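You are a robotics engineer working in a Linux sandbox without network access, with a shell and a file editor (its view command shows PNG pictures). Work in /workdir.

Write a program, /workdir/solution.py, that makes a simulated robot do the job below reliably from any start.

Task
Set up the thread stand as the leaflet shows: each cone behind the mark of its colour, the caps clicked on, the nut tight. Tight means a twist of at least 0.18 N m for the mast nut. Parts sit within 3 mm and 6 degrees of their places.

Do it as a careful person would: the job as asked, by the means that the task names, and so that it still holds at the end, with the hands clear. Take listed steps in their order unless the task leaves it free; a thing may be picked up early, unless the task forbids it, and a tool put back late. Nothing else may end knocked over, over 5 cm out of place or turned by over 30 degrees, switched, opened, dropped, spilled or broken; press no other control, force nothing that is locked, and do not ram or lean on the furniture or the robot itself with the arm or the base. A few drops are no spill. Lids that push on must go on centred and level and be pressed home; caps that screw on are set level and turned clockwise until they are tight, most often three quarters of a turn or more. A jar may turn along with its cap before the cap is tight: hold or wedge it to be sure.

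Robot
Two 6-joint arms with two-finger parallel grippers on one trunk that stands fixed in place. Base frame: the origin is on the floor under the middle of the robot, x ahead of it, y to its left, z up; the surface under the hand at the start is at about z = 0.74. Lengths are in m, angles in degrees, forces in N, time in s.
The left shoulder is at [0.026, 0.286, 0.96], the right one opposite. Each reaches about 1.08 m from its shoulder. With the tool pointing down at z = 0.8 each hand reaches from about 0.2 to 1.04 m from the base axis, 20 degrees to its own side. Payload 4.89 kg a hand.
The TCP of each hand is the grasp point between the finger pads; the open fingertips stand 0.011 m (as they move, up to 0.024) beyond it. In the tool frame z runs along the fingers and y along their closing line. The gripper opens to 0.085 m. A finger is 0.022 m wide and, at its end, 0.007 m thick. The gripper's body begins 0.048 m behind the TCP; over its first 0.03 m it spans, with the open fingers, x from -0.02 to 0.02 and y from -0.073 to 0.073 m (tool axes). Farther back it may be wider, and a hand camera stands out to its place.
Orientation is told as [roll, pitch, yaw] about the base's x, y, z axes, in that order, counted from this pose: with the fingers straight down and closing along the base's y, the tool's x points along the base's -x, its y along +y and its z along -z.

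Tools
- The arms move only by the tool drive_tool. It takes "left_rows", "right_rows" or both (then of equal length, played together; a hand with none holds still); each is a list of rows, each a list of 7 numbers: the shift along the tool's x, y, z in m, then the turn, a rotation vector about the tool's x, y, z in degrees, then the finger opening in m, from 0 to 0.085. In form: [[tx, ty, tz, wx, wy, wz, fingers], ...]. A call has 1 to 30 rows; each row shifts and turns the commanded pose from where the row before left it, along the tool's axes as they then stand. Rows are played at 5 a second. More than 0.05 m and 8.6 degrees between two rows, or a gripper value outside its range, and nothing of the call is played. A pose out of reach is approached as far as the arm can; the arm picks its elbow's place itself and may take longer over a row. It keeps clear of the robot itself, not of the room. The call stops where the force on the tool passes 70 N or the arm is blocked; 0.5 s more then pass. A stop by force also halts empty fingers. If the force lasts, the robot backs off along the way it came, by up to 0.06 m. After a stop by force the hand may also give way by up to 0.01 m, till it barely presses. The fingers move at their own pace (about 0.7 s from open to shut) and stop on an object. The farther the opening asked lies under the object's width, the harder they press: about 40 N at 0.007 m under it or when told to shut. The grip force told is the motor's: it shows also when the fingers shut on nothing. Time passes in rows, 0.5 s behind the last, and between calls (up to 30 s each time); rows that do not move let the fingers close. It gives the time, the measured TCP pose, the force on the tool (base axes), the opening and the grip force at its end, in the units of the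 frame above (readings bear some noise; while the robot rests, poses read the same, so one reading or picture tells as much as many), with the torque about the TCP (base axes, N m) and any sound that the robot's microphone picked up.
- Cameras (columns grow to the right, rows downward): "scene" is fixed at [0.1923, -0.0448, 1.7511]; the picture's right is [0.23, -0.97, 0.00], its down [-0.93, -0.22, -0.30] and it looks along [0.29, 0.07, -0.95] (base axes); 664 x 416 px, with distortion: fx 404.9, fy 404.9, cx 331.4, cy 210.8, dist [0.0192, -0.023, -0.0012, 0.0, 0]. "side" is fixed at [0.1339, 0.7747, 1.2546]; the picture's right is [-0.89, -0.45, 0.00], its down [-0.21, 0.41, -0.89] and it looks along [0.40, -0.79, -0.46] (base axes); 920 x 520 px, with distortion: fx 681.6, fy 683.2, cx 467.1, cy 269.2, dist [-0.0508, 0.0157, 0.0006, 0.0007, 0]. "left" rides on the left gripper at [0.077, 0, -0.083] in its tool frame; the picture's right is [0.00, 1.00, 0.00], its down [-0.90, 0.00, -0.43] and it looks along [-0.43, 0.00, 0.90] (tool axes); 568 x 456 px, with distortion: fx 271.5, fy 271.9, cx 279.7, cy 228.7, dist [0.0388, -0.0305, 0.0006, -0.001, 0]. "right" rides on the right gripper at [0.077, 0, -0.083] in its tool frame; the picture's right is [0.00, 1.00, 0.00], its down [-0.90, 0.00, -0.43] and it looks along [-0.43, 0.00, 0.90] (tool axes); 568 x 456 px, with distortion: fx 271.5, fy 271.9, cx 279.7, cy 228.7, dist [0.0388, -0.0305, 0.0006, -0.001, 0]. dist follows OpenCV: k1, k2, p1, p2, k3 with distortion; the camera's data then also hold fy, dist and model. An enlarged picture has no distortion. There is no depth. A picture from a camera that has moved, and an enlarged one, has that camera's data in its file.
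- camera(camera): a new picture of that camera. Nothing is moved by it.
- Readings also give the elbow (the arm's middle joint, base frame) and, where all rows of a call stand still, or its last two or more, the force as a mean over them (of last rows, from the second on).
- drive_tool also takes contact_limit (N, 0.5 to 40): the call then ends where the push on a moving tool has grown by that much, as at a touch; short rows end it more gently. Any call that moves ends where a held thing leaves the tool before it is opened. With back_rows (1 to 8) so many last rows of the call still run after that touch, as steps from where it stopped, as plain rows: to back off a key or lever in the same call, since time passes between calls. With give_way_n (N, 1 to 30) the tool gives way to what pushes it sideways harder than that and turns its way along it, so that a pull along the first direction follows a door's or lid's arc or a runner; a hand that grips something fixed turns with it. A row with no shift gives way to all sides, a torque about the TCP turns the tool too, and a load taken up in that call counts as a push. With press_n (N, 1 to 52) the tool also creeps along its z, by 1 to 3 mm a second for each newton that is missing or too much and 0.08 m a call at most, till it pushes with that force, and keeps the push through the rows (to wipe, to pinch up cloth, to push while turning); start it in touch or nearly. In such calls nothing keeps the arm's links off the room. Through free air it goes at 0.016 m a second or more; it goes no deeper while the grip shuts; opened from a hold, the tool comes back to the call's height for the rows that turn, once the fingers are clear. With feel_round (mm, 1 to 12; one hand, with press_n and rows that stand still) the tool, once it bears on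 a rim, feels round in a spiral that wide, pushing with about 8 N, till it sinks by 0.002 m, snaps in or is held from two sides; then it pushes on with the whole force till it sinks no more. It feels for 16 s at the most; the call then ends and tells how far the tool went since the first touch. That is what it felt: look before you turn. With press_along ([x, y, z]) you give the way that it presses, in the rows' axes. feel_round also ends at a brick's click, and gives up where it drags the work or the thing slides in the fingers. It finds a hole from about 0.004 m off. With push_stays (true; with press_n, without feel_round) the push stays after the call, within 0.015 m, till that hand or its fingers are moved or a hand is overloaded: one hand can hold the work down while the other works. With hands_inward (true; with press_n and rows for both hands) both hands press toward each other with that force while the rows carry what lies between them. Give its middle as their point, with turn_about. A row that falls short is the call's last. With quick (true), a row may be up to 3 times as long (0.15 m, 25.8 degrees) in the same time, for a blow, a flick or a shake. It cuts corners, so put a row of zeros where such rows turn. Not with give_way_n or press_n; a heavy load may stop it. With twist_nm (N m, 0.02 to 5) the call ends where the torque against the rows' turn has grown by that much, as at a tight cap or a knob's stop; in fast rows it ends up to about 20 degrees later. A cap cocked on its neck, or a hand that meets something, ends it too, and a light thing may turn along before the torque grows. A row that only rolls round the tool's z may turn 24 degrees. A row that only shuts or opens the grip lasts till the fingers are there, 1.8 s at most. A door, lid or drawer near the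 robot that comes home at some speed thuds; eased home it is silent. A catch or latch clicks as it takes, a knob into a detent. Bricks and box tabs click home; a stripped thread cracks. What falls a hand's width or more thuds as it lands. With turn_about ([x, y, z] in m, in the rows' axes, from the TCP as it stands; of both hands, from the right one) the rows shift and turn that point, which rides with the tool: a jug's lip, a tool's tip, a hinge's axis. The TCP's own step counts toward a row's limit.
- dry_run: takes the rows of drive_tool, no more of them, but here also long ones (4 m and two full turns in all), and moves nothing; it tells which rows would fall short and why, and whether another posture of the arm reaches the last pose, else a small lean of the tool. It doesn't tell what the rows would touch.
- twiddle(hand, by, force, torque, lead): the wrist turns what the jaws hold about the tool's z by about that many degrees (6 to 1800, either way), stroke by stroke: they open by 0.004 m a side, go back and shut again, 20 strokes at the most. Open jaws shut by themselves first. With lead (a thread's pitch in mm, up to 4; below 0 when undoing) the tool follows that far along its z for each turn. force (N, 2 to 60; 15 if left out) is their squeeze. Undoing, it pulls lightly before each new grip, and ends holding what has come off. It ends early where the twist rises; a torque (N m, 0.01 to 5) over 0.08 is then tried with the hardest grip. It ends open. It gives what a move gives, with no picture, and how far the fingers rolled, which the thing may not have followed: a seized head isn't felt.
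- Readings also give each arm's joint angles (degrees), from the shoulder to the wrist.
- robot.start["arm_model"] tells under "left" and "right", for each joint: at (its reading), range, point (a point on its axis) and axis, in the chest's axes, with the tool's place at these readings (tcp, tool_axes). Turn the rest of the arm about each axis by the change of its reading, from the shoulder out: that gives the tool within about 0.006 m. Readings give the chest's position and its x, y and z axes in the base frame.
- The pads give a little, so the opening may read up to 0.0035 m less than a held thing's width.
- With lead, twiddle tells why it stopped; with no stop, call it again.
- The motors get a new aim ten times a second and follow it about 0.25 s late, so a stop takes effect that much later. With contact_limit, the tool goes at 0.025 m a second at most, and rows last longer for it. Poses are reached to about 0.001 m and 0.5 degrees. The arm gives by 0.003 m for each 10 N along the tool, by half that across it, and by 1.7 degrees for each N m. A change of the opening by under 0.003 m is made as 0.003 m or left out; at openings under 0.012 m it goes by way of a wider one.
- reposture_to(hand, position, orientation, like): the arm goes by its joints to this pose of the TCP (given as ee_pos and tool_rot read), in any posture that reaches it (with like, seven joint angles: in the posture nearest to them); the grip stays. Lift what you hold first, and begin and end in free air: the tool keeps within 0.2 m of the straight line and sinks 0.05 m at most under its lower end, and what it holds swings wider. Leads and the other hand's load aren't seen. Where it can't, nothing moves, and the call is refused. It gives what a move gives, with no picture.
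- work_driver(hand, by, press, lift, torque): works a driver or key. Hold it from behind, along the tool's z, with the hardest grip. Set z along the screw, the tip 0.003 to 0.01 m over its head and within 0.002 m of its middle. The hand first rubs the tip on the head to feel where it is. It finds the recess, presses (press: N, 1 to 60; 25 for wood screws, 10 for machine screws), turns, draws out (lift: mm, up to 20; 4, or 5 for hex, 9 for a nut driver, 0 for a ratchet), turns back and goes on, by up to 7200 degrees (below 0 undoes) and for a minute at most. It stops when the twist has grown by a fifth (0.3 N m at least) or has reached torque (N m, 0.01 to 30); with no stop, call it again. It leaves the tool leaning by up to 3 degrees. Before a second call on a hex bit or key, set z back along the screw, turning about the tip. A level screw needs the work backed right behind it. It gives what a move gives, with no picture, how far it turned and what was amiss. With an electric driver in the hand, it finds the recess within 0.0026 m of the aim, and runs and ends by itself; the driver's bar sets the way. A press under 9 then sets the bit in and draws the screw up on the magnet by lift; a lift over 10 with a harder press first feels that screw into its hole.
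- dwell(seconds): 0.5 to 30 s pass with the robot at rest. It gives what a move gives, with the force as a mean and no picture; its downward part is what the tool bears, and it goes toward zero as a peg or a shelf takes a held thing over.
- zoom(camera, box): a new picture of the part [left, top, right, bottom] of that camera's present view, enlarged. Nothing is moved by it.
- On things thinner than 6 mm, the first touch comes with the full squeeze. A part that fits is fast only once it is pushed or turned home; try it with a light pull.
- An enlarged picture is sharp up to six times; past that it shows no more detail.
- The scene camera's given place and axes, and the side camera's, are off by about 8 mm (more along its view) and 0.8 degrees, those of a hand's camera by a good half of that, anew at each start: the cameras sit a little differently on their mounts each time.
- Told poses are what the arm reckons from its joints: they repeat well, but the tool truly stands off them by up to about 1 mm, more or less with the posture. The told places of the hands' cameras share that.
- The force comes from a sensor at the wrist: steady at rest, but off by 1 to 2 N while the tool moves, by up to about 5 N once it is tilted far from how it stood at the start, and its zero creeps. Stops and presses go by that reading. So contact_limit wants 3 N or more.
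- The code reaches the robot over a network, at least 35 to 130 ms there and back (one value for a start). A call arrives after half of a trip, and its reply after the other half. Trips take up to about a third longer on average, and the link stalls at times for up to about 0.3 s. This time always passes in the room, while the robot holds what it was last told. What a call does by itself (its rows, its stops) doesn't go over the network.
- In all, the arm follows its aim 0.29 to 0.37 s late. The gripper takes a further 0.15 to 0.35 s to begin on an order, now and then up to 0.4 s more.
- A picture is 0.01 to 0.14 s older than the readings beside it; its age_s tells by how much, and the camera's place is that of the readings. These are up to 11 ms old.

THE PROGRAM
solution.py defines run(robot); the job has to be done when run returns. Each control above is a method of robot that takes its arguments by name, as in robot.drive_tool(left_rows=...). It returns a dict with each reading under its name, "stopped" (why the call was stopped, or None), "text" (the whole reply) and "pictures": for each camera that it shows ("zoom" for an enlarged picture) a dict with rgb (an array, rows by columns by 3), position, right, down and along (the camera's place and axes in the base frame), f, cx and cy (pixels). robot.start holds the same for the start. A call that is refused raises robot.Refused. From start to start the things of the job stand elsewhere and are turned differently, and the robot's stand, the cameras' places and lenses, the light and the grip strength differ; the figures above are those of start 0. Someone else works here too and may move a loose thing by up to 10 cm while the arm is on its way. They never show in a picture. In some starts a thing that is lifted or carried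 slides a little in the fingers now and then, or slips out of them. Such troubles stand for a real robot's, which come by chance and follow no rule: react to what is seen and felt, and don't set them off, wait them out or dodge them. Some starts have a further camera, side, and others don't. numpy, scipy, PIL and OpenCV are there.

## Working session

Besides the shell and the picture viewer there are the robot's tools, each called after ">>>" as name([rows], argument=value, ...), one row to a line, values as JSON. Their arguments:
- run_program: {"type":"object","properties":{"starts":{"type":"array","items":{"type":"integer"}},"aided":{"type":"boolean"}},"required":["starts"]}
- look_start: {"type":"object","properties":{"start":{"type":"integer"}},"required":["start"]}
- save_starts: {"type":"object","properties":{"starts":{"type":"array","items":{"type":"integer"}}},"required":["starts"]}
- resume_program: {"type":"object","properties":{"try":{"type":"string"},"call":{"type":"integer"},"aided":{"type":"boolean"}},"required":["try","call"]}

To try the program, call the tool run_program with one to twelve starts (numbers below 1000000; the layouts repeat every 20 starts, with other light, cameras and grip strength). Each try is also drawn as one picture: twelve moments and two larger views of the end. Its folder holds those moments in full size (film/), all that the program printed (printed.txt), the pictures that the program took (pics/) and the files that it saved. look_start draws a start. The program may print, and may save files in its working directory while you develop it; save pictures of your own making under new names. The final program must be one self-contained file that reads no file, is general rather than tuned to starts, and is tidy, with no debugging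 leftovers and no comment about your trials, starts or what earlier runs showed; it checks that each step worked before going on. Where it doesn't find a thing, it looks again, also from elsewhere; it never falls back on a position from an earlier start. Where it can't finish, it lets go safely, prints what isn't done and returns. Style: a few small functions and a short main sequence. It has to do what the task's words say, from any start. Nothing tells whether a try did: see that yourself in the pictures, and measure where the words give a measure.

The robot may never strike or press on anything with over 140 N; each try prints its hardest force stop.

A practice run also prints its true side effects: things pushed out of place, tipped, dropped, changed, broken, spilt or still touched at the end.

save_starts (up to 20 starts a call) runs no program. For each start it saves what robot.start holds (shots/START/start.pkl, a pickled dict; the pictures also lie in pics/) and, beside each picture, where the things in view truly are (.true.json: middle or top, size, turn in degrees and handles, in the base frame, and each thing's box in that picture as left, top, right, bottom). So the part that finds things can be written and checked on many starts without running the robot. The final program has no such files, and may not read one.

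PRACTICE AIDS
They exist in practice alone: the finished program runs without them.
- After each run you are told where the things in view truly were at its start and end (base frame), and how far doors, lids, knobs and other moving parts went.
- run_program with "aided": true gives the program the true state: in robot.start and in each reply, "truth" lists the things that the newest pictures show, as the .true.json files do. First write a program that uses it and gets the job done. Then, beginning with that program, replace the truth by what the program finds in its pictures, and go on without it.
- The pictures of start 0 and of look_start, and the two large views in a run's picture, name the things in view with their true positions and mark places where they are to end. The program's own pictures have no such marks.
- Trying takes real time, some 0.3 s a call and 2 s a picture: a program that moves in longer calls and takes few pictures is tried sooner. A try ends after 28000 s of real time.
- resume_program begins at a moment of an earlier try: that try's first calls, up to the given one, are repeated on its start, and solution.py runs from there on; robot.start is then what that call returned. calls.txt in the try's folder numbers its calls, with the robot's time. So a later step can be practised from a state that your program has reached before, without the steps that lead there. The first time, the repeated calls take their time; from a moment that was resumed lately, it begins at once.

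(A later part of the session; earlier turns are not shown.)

```bash
cd /workdir && cat dev/f_job.py dev/z_debug.py
```

```text
# ---------------------------------------------------------------- taking parts up and putting them down

MARGIN = 6 * MM


def hang(kind):
    """How far a held part's underside lies below the TCP."""
    return kind.tips * MM + fingertip(kind.width * MM)


def best_yaw(bench, kind, pose, height, but=None, liked=0):
    """The hand's yaw for that part with the most room round the gripper, its TCP at `height`."""
    points = sole(kind.width * MM + 2 * MARGIN)
    yaws = [wrap(heading(pose) + flip) for flip in (0, 180)] if kind.period else wrap(np.arange(-180, 180, 15) + wrap(liked, 15))
    merits = {yaw: min(bench.room(carry(tool_pose([*pose[:2, 3], height], yaw), points), but), 0.016) - 1e-5 * abs(yaw - liked)
              for yaw in yaws if abs(yaw) < MOST_YAW}
    return max(merits, key=merits.get)


def travel(arm, bench, goal):
    """Up over everything, across before the leaflet and down to the goal."""
    height = max(bench.top() + 0.02 + (arm.held[2, 3] if arm.kind else 0.03), 0.93)
    ends = [raised(pose, max(height - pose[2, 3], 0)) for pose in (arm.pose, goal)]
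    fronts = [shifted(pose, -bench.leaflet[:3, 0] * max(carry(inv(bench.leaflet), pose[:3, 3])[0], 0)) for pose in ends]
    arm.move(*map(arm.pulled_in, (ends[0], *fronts, ends[1], goal)))


def stances(part):
    """Where a part may stand, given the find: the mast's parts stand in the rack."""
    if part.kind is RACK:
        return [part.pose @ frame([side * RACK_HOLE * MM, 0, RACK_FLOOR * MM]) for side in (-1, 1)]
    return [part.pose]


def candidates(bench, kind):
    return [part for part in bench.loose if part.kind is (RACK if kind in (FOOT, ROD) else kind)]


def measure(arm, bench, part, kind, guesses, doubt):
    """The part's pose from an enlarged picture."""
    view = arm.zoom(np.vstack([carry(pose, corners(kind.solids)) for pose in guesses]))
    others, lean = ([(RACK.solids, part.pose)], 0.3) if part.kind is RACK else ([], 0.1)
    spread = (doubt, doubt, 0.7, lean, lean, doubt if kind.period else 0.01)
    pose, share = max((fit(view, kind, pose, spread, others) for pose in guesses), key=lambda found: found[1])
    if share < 0.5:
        bench.forget(part)
        raise Setback(f"no {kind.name} where it seemed to be")
    return pose


def centred(held):
    """A part's pose in the tool frame once the jaws have centred it and lined it up with them."""
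    lean = np.degrees(np.arctan2(held[0, 2], -held[2, 2]))
    along = held[0, 3] + np.tan(np.radians(lean)) * held[2, 3]
    return frame([along, 0, 0], (0, -lean, 0)) @ frame([0, 0, held[2, 3]]) @ DOWN


def pick(arm, bench, part, kind):
    """Looks at the part from above, then from near, and grips it."""
    grip_height = stances(part)[0][2, 3] + hang(kind)
    yaw = best_yaw(bench, kind, part.pose, grip_height, part)
    arm.opening = WIDE_OPEN
    travel(arm, bench, tool_pose([*part.pose[:2, 3], max(0.93, bench.top() + 0.05)], yaw))
    bench.observe(arm.look())
    seen = min(candidates(bench, kind), key=lambda other: apart(other.pose, part.pose), default=None)
    if seen is None or apart(seen.pose, part.pose) > 0.03:
        raise Setback(f"the {kind.name} has been moved")
    pose = measure(arm, bench, seen, kind, stances(seen), 5)
    yaw = best_yaw(bench, kind, pose, grip_height, seen, yaw)
    near = tool_pose(carry(pose, UP * (corners(kind.solids)[:, 2].max() + 0.04)), yaw)
    arm.opening = kind.width * MM + 2 * MARGIN
    arm.move(arm.pulled_in(raised(near, arm.pose[2, 3] - near[2, 3])), near)
    pose = measure(arm, bench, seen, kind, [pose], 2)
    grip = tool_pose(carry(pose, UP * hang(kind)), yaw + (wrap(heading(pose) - yaw, 180) if kind.period else 0))
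    arm.move(raised(grip, near[2, 3] - grip[2, 3] - 0.01))
    if arm.lower(arm.pose[2, 3] - grip[2, 3], 5):
        raise Setback(f"the fingers met something on the way to the {kind.name}")
    arm.fingers((kind.width - kind.squeeze) * MM)
    if not kind.width - min(kind.squeeze - 1.5, 9) < arm.gap / MM < kind.width + 3:
        arm.fingers(kind.width * MM + 2 * MARGIN)
        raise Setback(f"the fingers missed the {kind.name}")
    if seen.kind is not RACK:
        bench.forget(seen)
    arm.kind, arm.held = kind, centred(inv(arm.pose) @ pose)


def sight_held(arm):
    """Measures how the part sits in the fingers; it may have slid."""
    kind, guess = arm.kind, arm.pose @ arm.held
    view = arm.zoom(carry(guess, np.clip(corners(kind.solids), -0.065, (0.065, 0.065, 1))))
    squash = np.diag([1, (arm.gap / MM + 0.5) / CUSHION.width if kind is CUSHION else 1, 1, 1])
    spin, best = 0.3 if kind.period else 0.01, 0
    for spread in ((0.5, 0.3, 0.6, 0.3, 0.6, spin), (2, 0.3, 3, 0.5, 4, spin), (4, 0.5, 6, 1, 10, spin)):
        pose, share = fit(view, kind, guess @ squash, spread, pivot=(kind.tips + 8) * MM)
        if share > best + 0.08:
            arm.held, best = inv(arm.pose) @ pose @ inv(squash), share


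def tool_for(arm, seat, yaw):
    """The tool's pose that puts the held part upright on the seat."""
    spin = heading(seat) + 180 * round(wrap(yaw - heading(seat)) / 180) if arm.kind.period else yaw
    return frame(seat[:3, 3], UP * spin) @ inv(arm.held)


def let_go(arm, bench):
    width, arm.kind, arm.held = arm.kind.width * MM, None, None
    arm.fingers(width + 2 * MARGIN)
    arm.rise(max(bench.top(), arm.pose[2, 3] - 0.01) + 0.06)


def put_down(arm, bench, place):
    """Stands the held part on the table."""
    kind = arm.kind
    yaw = best_yaw(bench, kind, place, place[2, 3] + hang(kind))
    sight_held(arm)
    travel(arm, bench, raised(tool_for(arm, place, yaw), 0.01))
    arm.lower(0.014, 4)
    bench.loose.append(Part(kind, frame(place[:3, 3], UP * yaw), 1, 1))
    let_go(arm, bench)


# ---------------------------------------------------------------- fitting parts

# seat: the part's place in the stand's frame; mate: what it goes onto or into; entry: how far above the seat the two
# first meet.
Step = namedtuple("Step", "kind seat mate entry")
NUT_LEAD, NUT_TWIST, STROKE_YAW, MAST_PLAY = 1 * MM, 0.28, 112, 9


def steps(colours):
    """The leaflet's steps in their order."""
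    def step(kind, x, z, mate, mate_top):
        return Step(kind, frame(MM * np.array([x, PIN_Y, z])), mate, (mate_top - z) * MM)

    layers = [([CUSHION] * 4, 14), ([HOLDER] * 4, 23), ([CONES[colour] for colour in colours], 23), ([CAP] * 4, 109)]
    return [step(kind, x, z, PIN_END, PIN_TOP) for kinds, z in layers for kind, x in zip(kinds, PIN_X)] + [
        step(FOOT, 0, 14, SOCKET, SOCKET_TOP), step(ROD, 0, 94, FOOT_HEAD, 116),
        step(BAR, 0, 188, SPIGOT, 197), step(NUT, 0, 199, STUD, 210)]


def free_way(arm, step):
    """How far down its mate the part can be led before the pin would reach the palm."""
    return min(step.entry, arm.held[2, 3] + PALM - 0.004)


def sight_mate(arm, bench, step, yaw):
    """Brings the held part beside its mate and measures the stand, the mate's top and the part."""
    seat = bench.stand @ step.seat
    beside = raised(tool_for(arm, seat, yaw), bench.top() + 0.015 - seat[2, 3]) @ frame([-0.035, 0, 0])
    travel(arm, bench, shifted(beside, -0.075 * bench.stand[:3, 1] * (arm.kind is BAR)))
    if not bench.sight_stand(arm.look(), bench.stand):
        find_stand(arm, bench)
        raise Setback("the stand had been moved")
    sight_held(arm)
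    top = raised(bench.stand @ step.seat, step.entry)
    view = arm.zoom(carry(top, corners([Box(30, 30, -25, 15)])))
    spread, others = ((0.7, 0.7, 0.4, 0.05, 0.05, 0.05), bench.on_stand()) if step.mate in (PIN_END, SOCKET) else ((1.5, 1.5, 0.7, 0.7, 0.7, 2), [])
    measured, share = fit(view, step.mate, top, spread, others + arm.load())
    return measured if share > 0.5 else top


def enter(arm, bench, step, feel):
    """Leads the held part onto its mate, and gives the tool's height at which it is home."""
    seat = bench.stand @ step.seat
    inward = wrap(heading(bench.stand) + (180 if step.seat[0, 3] > 0 else 0))
    yaw = best_yaw(bench, arm.kind, seat, seat[2, 3] + step.entry - free_way(arm, step) + hang(arm.kind), liked=inward)
    top = sight_mate(arm, bench, step, yaw)
    over, way = tool_for(arm, top, yaw), free_way(arm, step)
    arm.move(raised(over, arm.pose[2, 3] - over[2, 3]), raised(over, 0.016))
    arm.move(shifted(arm.pose, top[:3, 3] + UP * 0.004 - carry(arm.pose, arm.held[:3, 3])))
    touch, least = (4, 0.0025) if arm.kind is NUT else (12, min(0.4 * step.entry, 0.01))
    arm.lower(arm.pose[2, 3] - over[2, 3] + way, touch)
    if feel and over[2, 3] - arm.pose[2, 3] < least:
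        arm.press(9, feel_round=4)
        arm.lower(arm.pose[2, 3] - over[2, 3] + way, touch)
    if over[2, 3] - arm.pose[2, 3] < least:
        raise Setback(f"the {arm.kind.name} missed the {step.mate.name}")
    return over[2, 3] - step.entry


def click_on(arm):
    """Presses the cap until it is heard to snap on."""
    for rows in (6, 15, 30):
        if not any("snap" in sound or "click" in sound for sound in arm.sounds):
            arm.press(52, rows)


def push_home(arm, home):
    for force in (15, 30, 50):
        arm.press(force)
        if arm.pose[2, 3] < home + 0.001:
            return
    raise Setback(f"the {arm.kind.name} does not go home")


def steady_bar(helper, bar):
    """Straddles one end of the guide bar, leaning outward, so that it stays parallel to the base."""
    yaws = [wrap(heading(bar) + flip) for flip in (0, 180)]
    yaw = min((yaw for yaw in yaws if abs(yaw) < MOST_YAW), key=lambda yaw: helper.side * yaw)
    fork = tool_pose(carry(bar, [0, 0, 0.005]), yaw) @ frame([0.12, 0, 0], (0, -50, 0)) @ frame([0, 0, -0.01])
    helper.opening = 0.06
    helper.move(raised(fork @ frame([0, 0, -0.06]), 0.06), fork @ frame([0, 0, -0.04]), fork)
    helper.fingers(BAR.width * MM + 0.002)


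def tighten(arm, slack):
    """Turns the gripped nut in small steps and tells whether the twist rose enough; `slack` is the reading without load."""
    most = 0
    for _ in range(26):
        arm.roll(8)
        most = max(most, arm.twist() - slack)
        if most > NUT_TWIST:
            break
    return most > 0.8 * NUT_TWIST


def screw_down(arm, helper, bench, step):
    """Runs the nut down stroke by stroke and tightens it, while the other hand steadies the bar."""
    grip = carry(bench.stand @ step.seat, UP * hang(NUT))
    arm.kind = arm.held = None
    steady_bar(helper, turned(bench.stand @ bench.fitted[-1][1], UP * MAST_PLAY / 4))
    snug = tight = False
    for _ in range(24):
        arm.fingers(NUT.width * MM + 1.5 * MARGIN)
        arm.roll(yaw_of(arm.pose) - STROKE_YAW)
        arm.move(tool_pose(grip, STROKE_YAW))
        slack = arm.twist()
        arm.fingers(0)
        tight = snug and tighten(arm, slack)
        if tight:
            break
        snug = arm.roll(yaw_of(arm.pose) + STROKE_YAW, NUT_LEAD, twist_nm=0.1)
    arm.fingers(NUT.width * MM + 2 * MARGIN)
    helper.fingers(0.06)
    helper.move(helper.pose @ frame([0, 0, -0.05]))
    park(helper)
    arm.rise(arm.pose[2, 3] + 0.05)
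    if not tight:
        raise Setback("the nut does not get tight")


def seated(arm, bench, step):
    """Whether the part is seen in its place, from the hand's side or else from another."""
    seat = bench.stand @ step.seat
    for swing in (0, 40, -80):
        if swing:
            arm.move(tool_pose(arm.pose[:3, 3], yaw_of(arm.pose) - swing * np.sign(yaw_of(arm.pose))))
        view = arm.zoom(carry(seat, corners(step.kind.solids)))
        pose, share = fit(view, step.kind, seat, (1.5, 1.5, 2, 1, 1, 1.5 if step.kind.period else 0.01), bench.on_stand())
        if share > 0.5 and np.linalg.norm(pose[:3, 3] - seat[:3, 3]) < 0.003 and np.linalg.norm(turn_of(inv(seat) @ pose)) < 6:
            return True
    return False


# ---------------------------------------------------------------- the job

def fetch(arms, bench, step):
    """The arm that has taken up the step's part; it is passed over by way of the table if need be."""
    if not candidates(bench, step.kind):
        survey(arms, bench)
    if not candidates(bench, step.kind):
        raise Setback(f"no {step.kind.name} was found")
    over_seat = raised(bench.stand @ step.seat, step.entry + hang(step.kind) + 0.01)

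    def effort(part, arm):
        beyond = max(arm.overreach(raised(part.pose, 0.12))[0], arm.overreach(over_seat)[0])
        return 10 * max(beyond, 0) + max(beyond, -0.1) - part.score + 0.02 * apart(part.pose, over_seat) - 0.02 * arm.side * part.pose[1, 3]

    part, arm = min(itertools.product(candidates(bench, step.kind), arms), key=lambda pair: effort(*pair))
    if arm.overreach(raised(part.pose, 0.12))[0] > 0:
        arm = min(arms, key=lambda arm: arm.overreach(part.pose)[0])
    park(partner(arms, arm))
    pick(arm, bench, part, step.kind)
    if arm.overreach(over_seat)[0] > max(partner(arms, arm).overreach(over_seat)[0], 0):
        put_down(arm, bench, bench.free_place(arms))
        raise Setback(f"the {step.kind.name} is passed to the other hand")
    return arm


def partner(arms, arm):
    return arms[arm is arms[0]]


def assemble(arms, bench, step, attempt):
    """One step of the leaflet."""
    holder = next((arm for arm in arms if arm.kind), None)
    arm = holder or fetch(arms, bench, step)
    arm.sounds = []
    home = enter(arm, bench, step, feel=holder and attempt > 1)
    if step.kind is NUT:
        screw_down(arm, partner(arms, arm), bench, step)
    else:
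        if step.kind is CAP:
            click_on(arm)
        elif step.mate is not PIN_END:
            push_home(arm, home)
        let_go(arm, bench)
    if not seated(arm, bench, step):
        raise Setback(f"the {step.kind.name} is not in its place")
    bench.fitted.append((step.kind, step.seat))


def persist(arms, bench, action):
    """Repeats the action after setbacks, with the hands drawn up first."""
    for attempt in range(10):
        try:
            for arm in arms if attempt else []:
                arm.rise(bench.top() + 0.02 + (arm.held[2, 3] if arm.kind else 0.04))
            return action(attempt)
        except (Setback, arms[0].robot.Refused) as setback:
            print("Setback:", setback)
    raise Setback("too many setbacks")


def withdraw(arms, bench):
    for arm in arms:
        if arm.kind:
            put_down(arm, bench, bench.free_place([arm]))
        park(arm)


def run(robot):
    arms, bench = [Arm(robot, "left", 1), Arm(robot, "right", -1)], Bench()
    try:
        persist(arms, bench, lambda attempt: get_bearings(arms, bench))
        for step in steps(bench.colours):
            persist(arms, bench, lambda attempt: assemble(arms, bench, step, attempt))
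        print("The thread stand is set up.")
    except Setback:
        print("Not done:", ", ".join(step.kind.name for step in steps(bench.colours or THREAD_COLOURS)[len(bench.fitted):]))
    with contextlib.suppress(Setback):
        persist(arms, bench, lambda attempt: withdraw(arms, bench))


# ======================= DEV ONLY =======================
import pickle, time, traceback, os
from PIL import Image
np.set_printoptions(precision=2, suppress=True, linewidth=200)
_LOG = open("log.txt", "w"); _N = [0]; _CAL = [bool(RESUME)]; _T0 = time.time()
def log(*a):
    print(f"[{_N[0]}|{time.time()-_T0:.0f}s]", *a, file=_LOG, flush=True)
def pp(p): return f"({p[0,3]*1000:.1f},{p[1,3]*1000:.1f},{p[2,3]*1000:.1f}|{np.round(turn_of(p),1)})"
class _Robot:
    def __init__(s, r): s._r = r; s.start = r.start; s.Refused = r.Refused; s.truth = r.start.get("truth")
    def __getattr__(s, name):
        f = getattr(s._r, name)
        def call(**kw):
            _N[0] += 1
            r = f(**kw)
            if r.get("truth"): s.truth = r["truth"]
            if name not in ("camera", "zoom"):
                h = kw.get("hand") or ("left" if "left_rows" in kw else "right")
                rows = kw.get(h + "_rows", [])
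                opt = {k: v for k, v in kw.items() if not k.endswith("rows")}
                extra = [l for l in r["text"].split("\n") if not l.startswith(("left_", "right_", "chest", "time", "left joints", "right joints"))]
                log("  ", name[:5], h[0], len(rows), opt or "", "t", r.get("time"), r.get(h + "_ee_pos"), r.get(h + "_tool_rot"), "F", r.get(h + "_force"),
                    "gap", r.get(h + "_finger_gap"), r.get(h + "_grip_force"), "Tq", r.get(h + "_ft_torque"), "STOP" if r["stopped"] else "", " / ".join(e for e in extra if e.strip() and not e.startswith("Played"))[:400])
            return r
        return call
_fit = fit
def fit(view, kind, guess, spread, *a, **k):
    views = [view]; pose, share = _fit(view, kind, guess, spread, *a, **k)
    others = k.get("others", a[0] if a else ())
    if kind is OPEN_PADS or (kind is STAND and not _CAL[0]): return pose, share
    log("fit", kind.name, "share", round(float(share), 2), pp(pose), "d", pp(inv(guess) @ pose))
    v = views[-1]; im = v.rgb.copy()
    try:
        for u in v.project(carry(pose, visible_edges(v, kind, pose, others)[:, :3])):
            cv2.circle(im, tuple(int(x * 16) for x in u), 14, (255, 0, 255), -1, cv2.LINE_AA, 4)
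        tag = f"f{_N[0]:03d}{kind.name.split()[-1][:3]}"
        Image.fromarray(im).save(tag + ".jpg", quality=85)
        if KEEP:
            for v in views:
                for key in ("clear", "tones", "colours"): v.__dict__.pop(key, None)
            pickle.dump(([dict(v.__dict__, blockers=[([n for n, k in _ALL.items() if k.solids is b[0]] + [None])[0:1] + [b[1]] for b in v.blockers], gap=getattr(v, "gap", 0)) for v in views], kind.name, guess, spread, pose, share, [([n for n, k in _ALL.items() if k.solids is o[0]][0], o[1]) for o in others]), open(tag + ".pkl", "wb"))
    except Exception as e: log("drawfail", e)
    return pose, share
_move = Arm.move
def _m(self, *goals, **k):
    r = _move(self, *goals, **k)
    d, w = (self.pose[:3, 3] - goals[-1][:3, 3]) * 1000, turn_of(self.pose @ inv(goals[-1]))
    if np.abs(d).max() > 0.6 or np.abs(w).max() > 0.3: log("      off goal", np.round(d, 1), np.round(w, 1))
    return r
Arm.move = _m
_view = Arm.view
def _v(self, *a):
    v = _view(self, *a); v.gap = self.gap; return v
Arm.view = _v
def _trace(name):
    f = globals()[name]
    def g(*a, **k):
        log(">", name, *[getattr(x, "name", None) or getattr(getattr(x, "kind", None), "name", "") for x in a])
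        try: return f(*a, **k)
        except Setback as e:
            if not getattr(e, "seen", 0): log("SETBACK", e)
            e.seen = 1; raise
    globals()[name] = g
_ALL = {k.name: k for k in [*LOOSE_KINDS, FOOT, ROD, STAND]}
def _dump(arms, bench):
    return dict(arms=[{k: (v.name if k == "kind" and v else v) for k, v in a.__dict__.items() if k not in ("robot", "reply", "lens")} | dict(lens=dict(a.lens.__dict__, blockers=[])) for a in arms],
                bench=dict(bench.__dict__, loose=[(p.kind.name, *p[1:]) for p in bench.loose], fitted=[(k.name, s) for k, s in bench.fitted]), n=_N[0])
def _restore(robot, S):
    arms = []
    for d in S["arms"]:
        a = Arm.__new__(Arm); a.__dict__.update(d); a.robot = robot; a.lens = View.__new__(View); a.lens.__dict__.update(d['lens']); a.kind = _ALL.get(a.kind); a.sounds = []; arms.append(a)
    b = Bench(); b.__dict__.update(S["bench"]); b.loose = [Part(_ALL[p[0]], *p[1:]) for p in b.loose]; b.fitted = [(_ALL[k], s) for k, s in b.fitted]
    _N[0] = S["n"]
    return arms, b
_assemble = assemble
def assemble(arms, bench, step, attempt):
    k = len(bench.fitted); _CAL[0] = True
    if k >= STOP_AT: raise KeyboardInterrupt
    pickle.dump(_dump(arms, bench), open(f"state{k:02d}{'_%d' % attempt if attempt else ''}.pkl", "wb"))
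    log("==== STEP", k, step.kind.name, "try", attempt, "loose:", " ".join(f"{p.kind.name[:3]}{p.pose[0,3]*100:.0f},{p.pose[1,3]*100:.0f}" for p in bench.loose))
    return _assemble(arms, bench, step, attempt)
for _n in TRACE: _trace(_n)
import builtins
def print(*a, **k):
    if k: return builtins.print(*a, **k)
    log("PRINT", *a)
    if "Setback" not in str(a[0]): builtins.print(str(" ".join(map(str, a)))[:120])
_run = run
def run(robot):
    global get_bearings, steps, Arm, Bench
    robot = _Robot(robot)
    try:
        if RESUME:
            arms, bench = _restore(robot, pickle.load(open(RESUME, "rb")))
            for step in steps(bench.colours)[len(bench.fitted):]: persist(arms, bench, lambda attempt: assemble(arms, bench, step, attempt))
            withdraw(arms, bench); print("The thread stand is set up.")
        else: _run(robot)
    except KeyboardInterrupt: pass
    except Exception: log(traceback.format_exc()); print(traceback.format_exc()[-120:])
    log("END")
```

```bash
cd /workdir && ls runs | tail -20 && ls runs/023_start47 | head -30 && cat dev/off.py dev/sum.sh dev/lg.sh dev/exp.sh tmp/mg.py tmp/t4.py && nproc
```

```text
018_start0
019_start0
020_start0
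021_start41
021_start42
021_start44
021_start45
022_start42
023_start43
023_start46
023_start47
023_start48
023_start49
023_start50
023_start51
023_start52
023_start53
023_start54
023_start55
023_start56
calls.txt
f047cus.jpg
f047cus.pkl
f049cus.jpg
f049cus.pkl
f054sta.jpg
f054sta.pkl
f055cus.jpg
f055cus.pkl
f056pin.jpg
f056pin.pkl
f062cus.jpg
f062cus.pkl
f065cus.jpg
f065cus.pkl
f067cus.jpg
f067cus.pkl
f072sta.jpg
f072sta.pkl
f073cus.jpg
f073cus.pkl
f074pin.jpg
f074pin.pkl
f080cus.jpg
f080cus.pkl
f083cus.jpg
f083cus.pkl
f085cus.jpg
f085cus.pkl
f090sta.jpg
import glob,json,pickle,time,os
exec(''.join(open(f'/workdir/dev/{f}.py').read() for f in('a_geom','b_parts','c_vision','d_arm','e_bench','f_job')))
from PIL import Image
np.set_printoptions(precision=2,suppress=True,linewidth=200)
ALL={k.name:k for k in [*LOOSE_KINDS,FOOT,ROD,STAND,OPEN_PADS,PIN_END,SOCKET,FOOT_HEAD,SPIGOT,STUD]}
def pp(p): return f"({p[0,3]*1000:.1f},{p[1,3]*1000:.1f},{p[2,3]*1000:.1f}|{np.round(turn_of(p),1)})"
def truth(i):
    T={}
    for f in glob.glob(f'/workdir/shots/{i%20}/pics/*.true.json'):
        for t in json.load(open(f))['things']: T[(t['name'],tuple(t['centre']))]=t
    return list(T.values())
def load(f,h,err=np.eye(4)):
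    P,L=pickle.load(open(f,'rb'))
    T=frame(L[h+'_ee_pos']);T[:3,:3]=Rotation.from_euler('xyz',L[h+'_tool_rot'],degrees=True).as_matrix()@np.diag([-1.,1,-1])
    return View(P,T,np.array([.077,0,-.083]),err,[(gripper(L[h+'_finger_gap']),T)])
def loadfit(f):
    "views, kind, guess, spread, pose, share"
    D,k,*rest=pickle.load(open(f,'rb'));V=[]
    for d in D:
        v=View.__new__(View);v.__dict__.update(d);v.tool=d['blockers'][0][1];v.blockers=[(gripper(d['gap']),v.tool)]+[(ALL[n].solids,q) for n,q in d['blockers'][1:]];V.append(v)
    oth=[(ALL[n].solids,q) for n,q in rest[4]] if len(rest)>4 else []
    return (V[-1],ALL.get(k),*rest[:4],oth)
def draw(v,kind,pose,im=None,col=(255,0,255),others=()):
    im=v.rgb.copy() if im is None else im
    E=visible_edges(v,kind,pose,others)
    for u in v.project(carry(pose,E[:,:3])): cv2.circle(im,tuple(int(a*16) for a in u),12,col,-1,cv2.LINE_AA,4)
    return im
#!/bin/bash
# sum.sh runprefix : setbacks by step
for d in /workdir/runs/$1*/; do echo "== $(basename $d) $(grep -E '\] END' $d/log.txt | cut -d' ' -f1)"; awk '/==== STEP/{s=$4" "$5} /SETBACK|Traceback|Error/{m=$0; sub(/.*SETBACK /,"",m); k=s": "m; if(k==last){n++} else {if(last)print "  "c" "last (n>1?" x"n:""); last=k; n=1; c=$1}} END{if(last)print "  "c" "last (n>1?" x"n:"")}' $d/log.txt | cut -c1-150 | head -${N:-12}; done
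#!/bin/bash
# lg.sh rundir [from-regex [n]]
f=$(ls -d /workdir/runs/$1*/ | head -1)log.txt
if [ -n "$2" ]; then grep -m1 -A${3:-60} -E "$2" $f; else cat $f; fi | grep -v '^ ' | sed 's/  */ /g; s/, /,/g' | cut -c1-${W:-230}
#!/bin/bash
# exp.sh file : dev build with another run()
cd /workdir; dev/build.sh 99 >/dev/null; cat $1 >> solution.py
import sys,numpy as np
from PIL import Image, ImageDraw
out,cols,scale=sys.argv[1],int(sys.argv[2]),float(sys.argv[3])
fs=sys.argv[4:]
ims=[Image.open(f).convert('RGB') for f in fs]
ims=[i.resize((int(i.width*scale),int(i.height*scale)),Image.LANCZOS) for i in ims]
W=max(i.width for i in ims);H=max(i.height for i in ims)
M=Image.new('RGB',(W*cols,H*((len(ims)+cols-1)//cols)))
for j,(i,f) in enumerate(zip(ims,fs)):
    ImageDraw.Draw(i).text((3,3),f.split('/')[-1][:-4],fill=(255,0,255))
    M.paste(i,((j%cols)*W,(j//cols)*H))
M.save(out)
exec(open('/workdir/dev/off.py').read())
import sys
def loadpic(d,n,h,err=np.eye(4),gap=0.085):
    P=json.load(open(f'{d}/pics/{n}_{h}.json')); P['rgb']=np.array(Image.open(f'{d}/pics/{n}_{h}.png').convert('RGB'))
    C=frame(P['position']);C[:3,:3]=Rotation.from_matrix(np.array([P[k] for k in ("right","down","along")]).T).as_matrix()
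    M=frame([.077,0,-.083]);M[:3,:3]=Rotation.from_matrix(np.array([[0,1,0],[-.9029,0,-.4299],[-.4299,0,.9029]]).T).as_matrix()
    T=C@inv(M)
    return View(P,T,M[:3,3],err,[(gripper(gap),T)])
if __name__=='__main__':
  for s in sys.argv[1:]:
    d=glob.glob(f'/workdir/runs/02[13]_start{s}')[0]
    st=[t for t in truth(int(s)) if 'base' in t['name']][0]
    for h in('left','right'):
        ns=sorted(os.path.basename(f)[:3] for f in glob.glob(f'{d}/pics/*_{h}.png'))[5:10]
        V=[loadpic(d,n,h) for n in ns]
        g=pickle.load(open(d+'/state00.pkl','rb'))['bench']['stand']
        e,stand,miss=calibration(V,[spot_stand(v,0.74,g)[1] for v in V])
        for v in V: v.pose=v.told@e
        print(s,h,pp(e),pp(stand),st['centre'][:2],round(miss,2),[round(float(fit(v,STAND,stand,(2,2,.3,.02,.02,1))[1]),2) for v in V])
2
```

View /workdir/start0/pics/000_side.png

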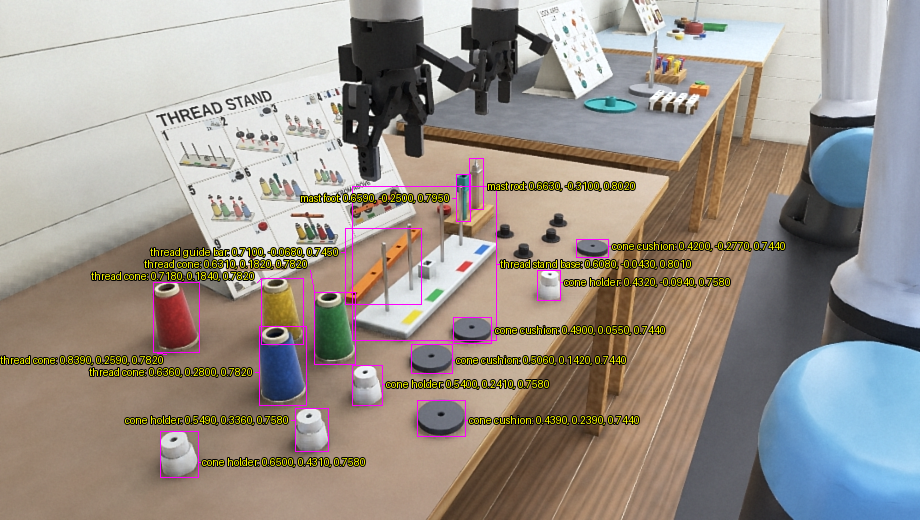

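```bash
cd /workdir && N=3 dev/sum.sh 021; N=3 dev/sum.sh 023; grep -l "left the fingers" runs/*/log.txt | while read f; do echo $f $(grep -m1 -B200 "left the fingers" $f | grep "==== STEP" | tail -1 | cut -d' ' -f3-6); done
```

```text
== 021_start41 [504|1420s]
== 021_start42 [292|383s]
  [183|284s] 7 holder: the left arm was held up (None) x6
  [238|328s] 7 holder: no holder where it seemed to be
  [270|365s] 7 holder: the left arm was held up (None) x3
== 021_start44 [442|626s]
  [166|261s] 6 holder: the holder left the fingers
  [189|291s] 7 holder: no holder where it seemed to be x10
== 021_start45 [729|1670s]
  [164|269s] 6 holder: no holder where it seemed to be x8
  [295|445s] 7 holder: no holder where it seemed to be x4
== 023_start43 [532|1393s]
  [49|105s] 0 cushion: no cushion where it seemed to be
  [331|564s] 13 cap: the cap missed the pin
== 023_start46 [183|260s]
  [109|193s] 3 cushion: the right arm was held up (None) x10
== 023_start47 [465|668s]
  [177|302s] 7 holder: no holder where it seemed to be
  [246|404s] 9 green: the green cone left the fingers
  [362|544s] 9 green: no green cone where it seemed to be x3
== 023_start48 [448|666s]
  [125|215s] 4 holder: no holder where it seemed to be
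  [247|426s] 10 red: the red cone left the fingers
== 023_start49 [487|715s]
  [262|439s] 11 blue: the blue cone left the fingers
  [290|477s] 11 blue: no blue cone where it seemed to be x4
== 023_start50 [511|1400s]
== 023_start51 [548|1302s]
  [69|137s] 1 cushion: no cushion where it seemed to be
  [191|316s] 7 holder: the holder left the fingers
== 023_start52 [463|656s]
  [105|181s] 3 cushion: no cushion where it seemed to be
  [237|373s] 8 yellow: the yellow cone left the fingers
  [265|409s] 8 yellow: no yellow cone where it seemed to be x8
== 023_start53 [497|689s]
  [87|154s] 2 cushion: no cushion where it seemed to be
  [98|167s] 2 cushion: the cushion left the fingers
  [205|324s] 6 holder: the holder left the fingers
== 023_start54 [511|1323s]
== 023_start55 [514|1276s]
  [131|221s] 4 holder: no holder where it seemed to be
  [317|513s] 13 cap: the cap missed the pin
== 023_start56 [307|577s]
  [50|99s] 0 cushion: no cushion where it seemed to be
  [107|186s] 2 cushion: the stand had been moved x3
  [248|413s] 4 holder: the holder missed the pin
runs/007_start0/log.txt STEP 0 cushion loose:
runs/021_start44/log.txt STEP 6 holder try
runs/023_start47/log.txt STEP 9 green cone
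runs/023_start48/log.txt STEP 10 red cone
runs/023_start49/log.txt STEP 11 blue cone
runs/023_start51/log.txt STEP 7 holder try
runs/023_start52/log.txt STEP 8 yellow cone
runs/023_start53/log.txt STEP 2 cushion try
```

```bash
cd /workdir && grep -A12 "def sole" dev_bak1/*.py | cut -d- -f2- ; grep -A75 "STEP 19" runs/023_start55/log.txt | sed 's/  */ /g; s/, /,/g' | cut -c1-200 | head -48; for s in 43 50 51 54 55; do grep -A40 "STEP 19" runs/023_start$s/log.txt | grep "contact_limit': 4" | cut -c1-110; done
```

```text
dev_bak1/b_parts.py:def sole(opening):
    """Points on the gripper's faces that lead the way down."""
    grid = MM * np.mgrid[-60:101:4, -80:81:4].reshape(2, -1).T
    faces = [(solid, np.c_[grid, np.full(len(grid), solid.corners()[:, 2].max())]) for solid in gripper(opening)]
    return np.vstack([face[solid.distance(face) < MM] for solid, face in faces] + [solid.corners() for solid, _ in faces])
[432|785s] ==== STEP 19 nut try 0 loose: nut77,-18 rac66,-34
[432|785s] > pick right nut nut
[433|787s] drive r 16 t 695.4 [0.7732,-0.179,1.0011] [-0.1,0.0,0.2] F [-0.6,-0.3,0.5] gap 0.0852 0.1 Tq [0.06,-0.11,-0.01] 
[433|787s] off goal [0.9 0.1 1.2] [-0.1 -0. 0.2]
[435|789s] fit nut share 0.78 (770.8,-180.4,740.7|[ 0. -0. -0.]) d (-0.9,-0.1,0.5|[ 0. -0. -0.])
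[436|790s] drive r 8 t 698.8 [0.7709,-0.1803,0.7926] [-0.1,0.0,0.2] F [0.3,-0.5,1.6] gap 0.0381 0.0 Tq [0.08,0.02,0.0] 
[436|790s] off goal [ 0.1 0.1 -0.6] [-0.1 -0. 0.2]
[437|790s] fit nut share 0.83 (770.4,-180.6,742.1|[ 0. -0. -0.]) d (-0.4,-0.2,1.4|[ 0. -0. 0.])
[438|791s] drive r 3 t 700.3 [0.7706,-0.1805,0.7832] [0.4,0.0,-0.3] F [-0.1,-0.4,1.7] gap 0.0381 0.0 Tq [0.08,-0.05,0.01] 
[438|791s] off goal [ 0.2 0.1 -0. ] [ 0.4 -0. -0.3]
[439|792s] drive r 1 {'contact_limit': 5} t 701.6 [0.7706,-0.1803,0.7699] [0.4,0.0,-0.3] F [-0.3,-0.5,1.1] gap 0.0381 0.0 Tq [0.08,-0.06,0.01] 
[440|793s] drive r 1 t 703.7 [0.7705,-0.1803,0.7699] [0.4,0.0,-0.3] F [-0.1,-0.5,1.1] gap 0.0267 38.9 Tq [0.08,-0.03,0.02] 
[440|793s] > enter right nut
[441|796s] drive r 21 t 708.7 [0.5934,-0.115,0.9929] [-0.1,0.0,-77.7] F [0.1,-0.6,1.1] gap 0.0267 39.2 Tq [0.11,-0.01,0.0] 
[442|797s] fit stand share 1.0 (577.5,-82.6,740.7|[ 0. -0. -77.1]) d (-0.0,-0.8,0.0|[-0. 0. 0.4])
[443|798s] fit nut share 0.7 (593.4,-114.7,965.2|[ -0.2 -0.1 -77.7]) d (-0.2,0.1,0.1|[ 0. -0.2 -0. ])
[443|798s] fit nut share 0.8 (593.8,-116.3,963.7|[ -1.4 -1.3 -77.7]) d (1.4,0.1,-1.5|[-0.2 -1.7 -0. ])
[443|798s] fit nut share 0.78 (593.8,-116.5,963.5|[ -1.7 -1.2 -77.7]) d (1.6,0.1,-1.7|[-0.4 -1.9 -0. ])
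[444|799s] fit stud share 0.97 (585.9,-80.5,951.3|[ -0.1 0.8 -77.7]) d (-0.2,0.7,0.6|[-0.6 0.5 -0.6])
[445|801s] drive r 4 t 711.2 [0.5852,-0.0794,0.9959] [0.4,1.4,-77.2] F [0.0,-0.7,0.4] gap 0.0267 38.7 Tq [0.11,-0.04,-0.01] 
[445|801s] off goal [-0.4 0.7 -0.7] [-0.3 -0.3 0.4]
[446|801s] drive r 3 t 712.5 [0.5853,-0.0804,0.9853] [0.4,1.4,-77.2] F [0.6,-0.2,1.0] gap 0.0267 39.0 Tq [0.02,0.06,0.0] 
[446|801s] off goal [-0.1 -0.5 0.7] [-0. -0. 0.]
[447|806s] drive r 1 {'contact_limit': 4} t 714.1 [0.5857,-0.0804,0.9739] [0.4,1.4,-77.2] F [-0.1,-0.3,2.3] gap 0.0264 38.9 Tq [-0.02,0.01,-0.01] STOP stopped in row 1 (right hand): the force on the t
[447|806s] > screw_down right left nut
[448|825s] drive l 17 t 718.2 [0.5516,0.0427,0.9399] [-0.3,-50.0,-74.6] F [1.6,0.9,0.0] gap 0.0603 0.2 Tq [-0.01,0.17,-0.17] 
[449|832s] drive l 1 t 719.8 [0.5516,0.0428,0.94] [-0.3,-50.0,-74.6] F [1.5,1.1,0.0] gap 0.0225 0.0 Tq [-0.03,0.14,-0.16] 
[450|836s] drive r 1 t 720.9 [0.5856,-0.0804,0.9739] [0.3,1.4,-77.2] F [-0.5,0.1,1.0] gap 0.0357 0.1 Tq [-0.02,-0.09,-0.01] 
[451|837s] drive r 9 t 723.5 [0.5857,-0.0802,0.9741] [-0.6,-1.6,111.8] F [0.0,-0.2,0.8] gap 0.0357 0.1 Tq [0.04,-0.03,-0.02] 
[452|838s] drive r 3 t 724.9 [0.5849,-0.0808,0.9672] [0.2,-0.1,112.1] F [-0.1,-0.4,1.1] gap 0.0357 0.1 Tq [0.07,-0.04,-0.01] 
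[453|841s] drive r 1 t 726.2 [0.5849,-0.0807,0.9673] [0.2,-0.1,112.1] F [0.1,-0.3,1.4] gap 0.0267 39.8 Tq [0.06,-0.01,0.0] 
[454|859s] drive r 10 {'twist_nm': 0.1} t 729.8 [0.5852,-0.081,0.9663] [0.1,-0.2,-112.1] F [0.0,-0.7,3.2] gap 0.0267 39.7 Tq [0.07,-0.05,0.02] 
[455|863s] drive r 1 t 731.1 [0.5852,-0.0811,0.9661] [0.1,-0.3,-112.1] F [0.1,-0.7,1.0] gap 0.0357 0.1 Tq [0.12,0.01,0.01] 
[456|864s] drive r 10 t 733.9 [0.5853,-0.0811,0.9659] [0.1,0.2,112.1] F [-0.1,-0.2,1.0] gap 0.0357 0.0 Tq [0.04,-0.03,-0.01] 
[457|865s] drive r 3 t 735.3 [0.5852,-0.0807,0.9678] [0.1,0.2,112.0] F [0.1,-0.1,0.5] gap 0.0357 0.1 Tq [0.03,-0.02,-0.01] 
[458|868s] drive r 1 t 736.6 [0.5852,-0.0808,0.9679] [-0.1,-0.3,112.0] F [-0.4,-0.2,0.7] gap 0.0261 40.2 Tq [0.06,-0.09,-0.01] 
[459|890s] drive r 10 {'twist_nm': 0.1} t 740.2 [0.5849,-0.0806,0.9672] [-0.1,-0.1,-112.0] F [-0.4,-0.5,4.0] gap 0.0261 39.9 Tq [0.04,0.0,0.02] 
[460|897s] drive r 1 t 741.6 [0.5848,-0.0805,0.9669] [-0.1,-0.1,-112.1] F [0.0,-0.5,1.0] gap 0.0348 0.0 Tq [0.09,-0.01,-0.02] 
[461|909s] drive r 10 t 744.3 [0.5849,-0.0804,0.967] [0.0,-0.2,112.0] F [0.0,-0.8,1.2] gap 0.0348 0.1 Tq [0.14,-0.03,-0.01] 
[462|914s] drive r 3 t 745.7 [0.585,-0.0814,0.9671] [0.0,-0.2,111.9] F [-0.1,-0.4,1.1] gap 0.0348 0.1 Tq [0.07,-0.03,-0.01] 
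[463|919s] drive r 1 t 747.0 [0.585,-0.0813,0.9672] [0.2,0.3,111.9] F [-0.2,-0.6,1.5] gap 0.0267 39.7 Tq [0.08,-0.05,-0.02] 
[464|938s] drive r 10 {'twist_nm': 0.1} t 750.6 [0.5855,-0.0807,0.9665] [0.2,0.0,-111.9] F [0.0,-0.6,1.0] gap 0.0267 40.2 Tq [0.12,-0.04,0.02] 
[465|945s] drive r 1 t 752.0 [0.5855,-0.0807,0.9665] [0.2,0.0,-112.0] F [0.0,-0.6,1.0] gap 0.0357 0.1 Tq [0.11,-0.02,-0.01] 
[466|950s] drive r 10 t 754.7 [0.5856,-0.0806,0.9665] [0.1,0.0,112.1] F [-0.1,-1.1,1.2] gap 0.0357 0.1 Tq [0.17,-0.04,-0.01] 
[467|951s] drive r 3 t 756.1 [0.5855,-0.0818,0.9674] [0.0,0.0,112.0] F [0.1,-0.7,1.2] gap 0.0357 0.0 Tq [0.12,-0.01,-0.01] 
[467|951s] off goal [ 0.3 -0.9 -0.2] [0. 0. 0.]
[468|958s] drive r 1 t 757.6 [0.5855,-0.0817,0.9675] [0.0,0.0,112.0] F [-0.1,-0.7,1.4] gap 0.0264 39.9 Tq [0.12,-0.04,-0.01] 
[469|987s] drive r 10 {'twist_nm': 0.1} t 761.2 [0.5852,-0.0811,0.9667] [0.0,-0.2,-111.8] F [-0.4,-0.4,4.0] gap 0.0264 39.3 Tq [0.22,-0.07,0.01] 
[462|860s]    drive r 1 {'contact_limit': 4} t 731.9 [0.6054, -0.0762, 0.9742] [-0.2, -0.5, -103.6] F [-0.6, -
[424|769s]    drive r 1 {'contact_limit': 4} t 653.7 [0.4762, 0.0021, 0.9726] [0.1, -0.5, -6.7] F [0.4, 0.6, 2
[468|815s]    drive r 1 {'contact_limit': 4} t 727.8 [0.5929, 0.0038, 0.9736] [0.5, -0.1, -89.3] F [-1.2, -0.5
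[432|778s]    drive r 1 {'contact_limit': 4} t 676.3 [0.5823, 0.011, 0.972] [0.1, 0.5, -87.1] F [0.3, -0.6, 2.
[447|806s]    drive r 1 {'contact_limit': 4} t 714.1 [0.5857, -0.0804, 0.9739] [0.4, 1.4, -77.2] F [-0.1, -0.3
```

```bash
cd /workdir && cat dev/e9.py | head -30; grep -h -i "dry_r" runs/022_start42/log.txt | head -3 | cut -c1-500; grep -rh "fall short" runs/022_start42/*.txt | head -3 | cut -c1-600
```

```text
def run(robot):
    arm = Arm(robot, "left", 1)
    park(arm)
    def test(goal):
        up = raised(goal, 0.95 - goal[2, 3])
        rows = []
        for a, b in ((arm.pose, up), (up, goal)):
            s = inv(a) @ b
            ta, tb = turn_of(a @ DOWN), turn_of(b @ DOWN)
            rows.append([*s[:3, 3].tolist(), *turn_of(s).tolist(), 0.04])
        return robot.dry_run(left_rows=rows)
    r = test(tool_pose([0.315, 0.431, 0.78], 0)); log({k: v for k, v in r.items() if k != 'pictures'})
    r = test(tool_pose([0.5, 0.431, 0.78], 0)); log({k: v for k, v in r.items() if k != 'pictures'})
    for y in (0.5, 0.43, 0.35, 0.25, 0.1, -0.05):
        for x in (0.26, 0.29, 0.32, 0.35):
            out = []
            for yaw in (-110, -60, 0, 60, 110):
                t = test(tool_pose([x, y, 0.765], yaw))["text"]
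                out.append("B" if "body" in t else "x" if "short" in t and "no row" not in t else ".")
            log(x, y, "".join(out), t[:200].replace("\n", " / ") if x == 0.26 else "")
[0|2s] {'stopped': None, 'text': "left hand would fall short: row 2 (row 2: the arm would meet the robot's body; short by 0.036 m and 0.0 degrees; no clear posture reaches the last pose from here; it does with the tool turned by [-11.0, 11.0, 0.0] degrees about the base axes)", 'left hand would fall short': "row 2 (row 2: the arm would meet the robot's body; short by 0.036 m and 0.0 degrees; no clear posture reaches the last pose from here; it does with the tool turned by [-11.0, 11.0, 0.0] degrees about the base axes)"}
[0|3s] 0.26 0.5 BBBBB left hand would fall short: row 2 (row 2: the arm would meet the robot's body; short by 0.092 m and 0.0 degrees; another posture of the arm reaches the last pose)
[0|5s] 0.26 0.43 BBBBB left hand would fall short: row 1, 2 (row 1: the arm would meet the robot's body; short by 0.017 m and 8.0 degrees; another posture of the arm reaches the last pose)
```

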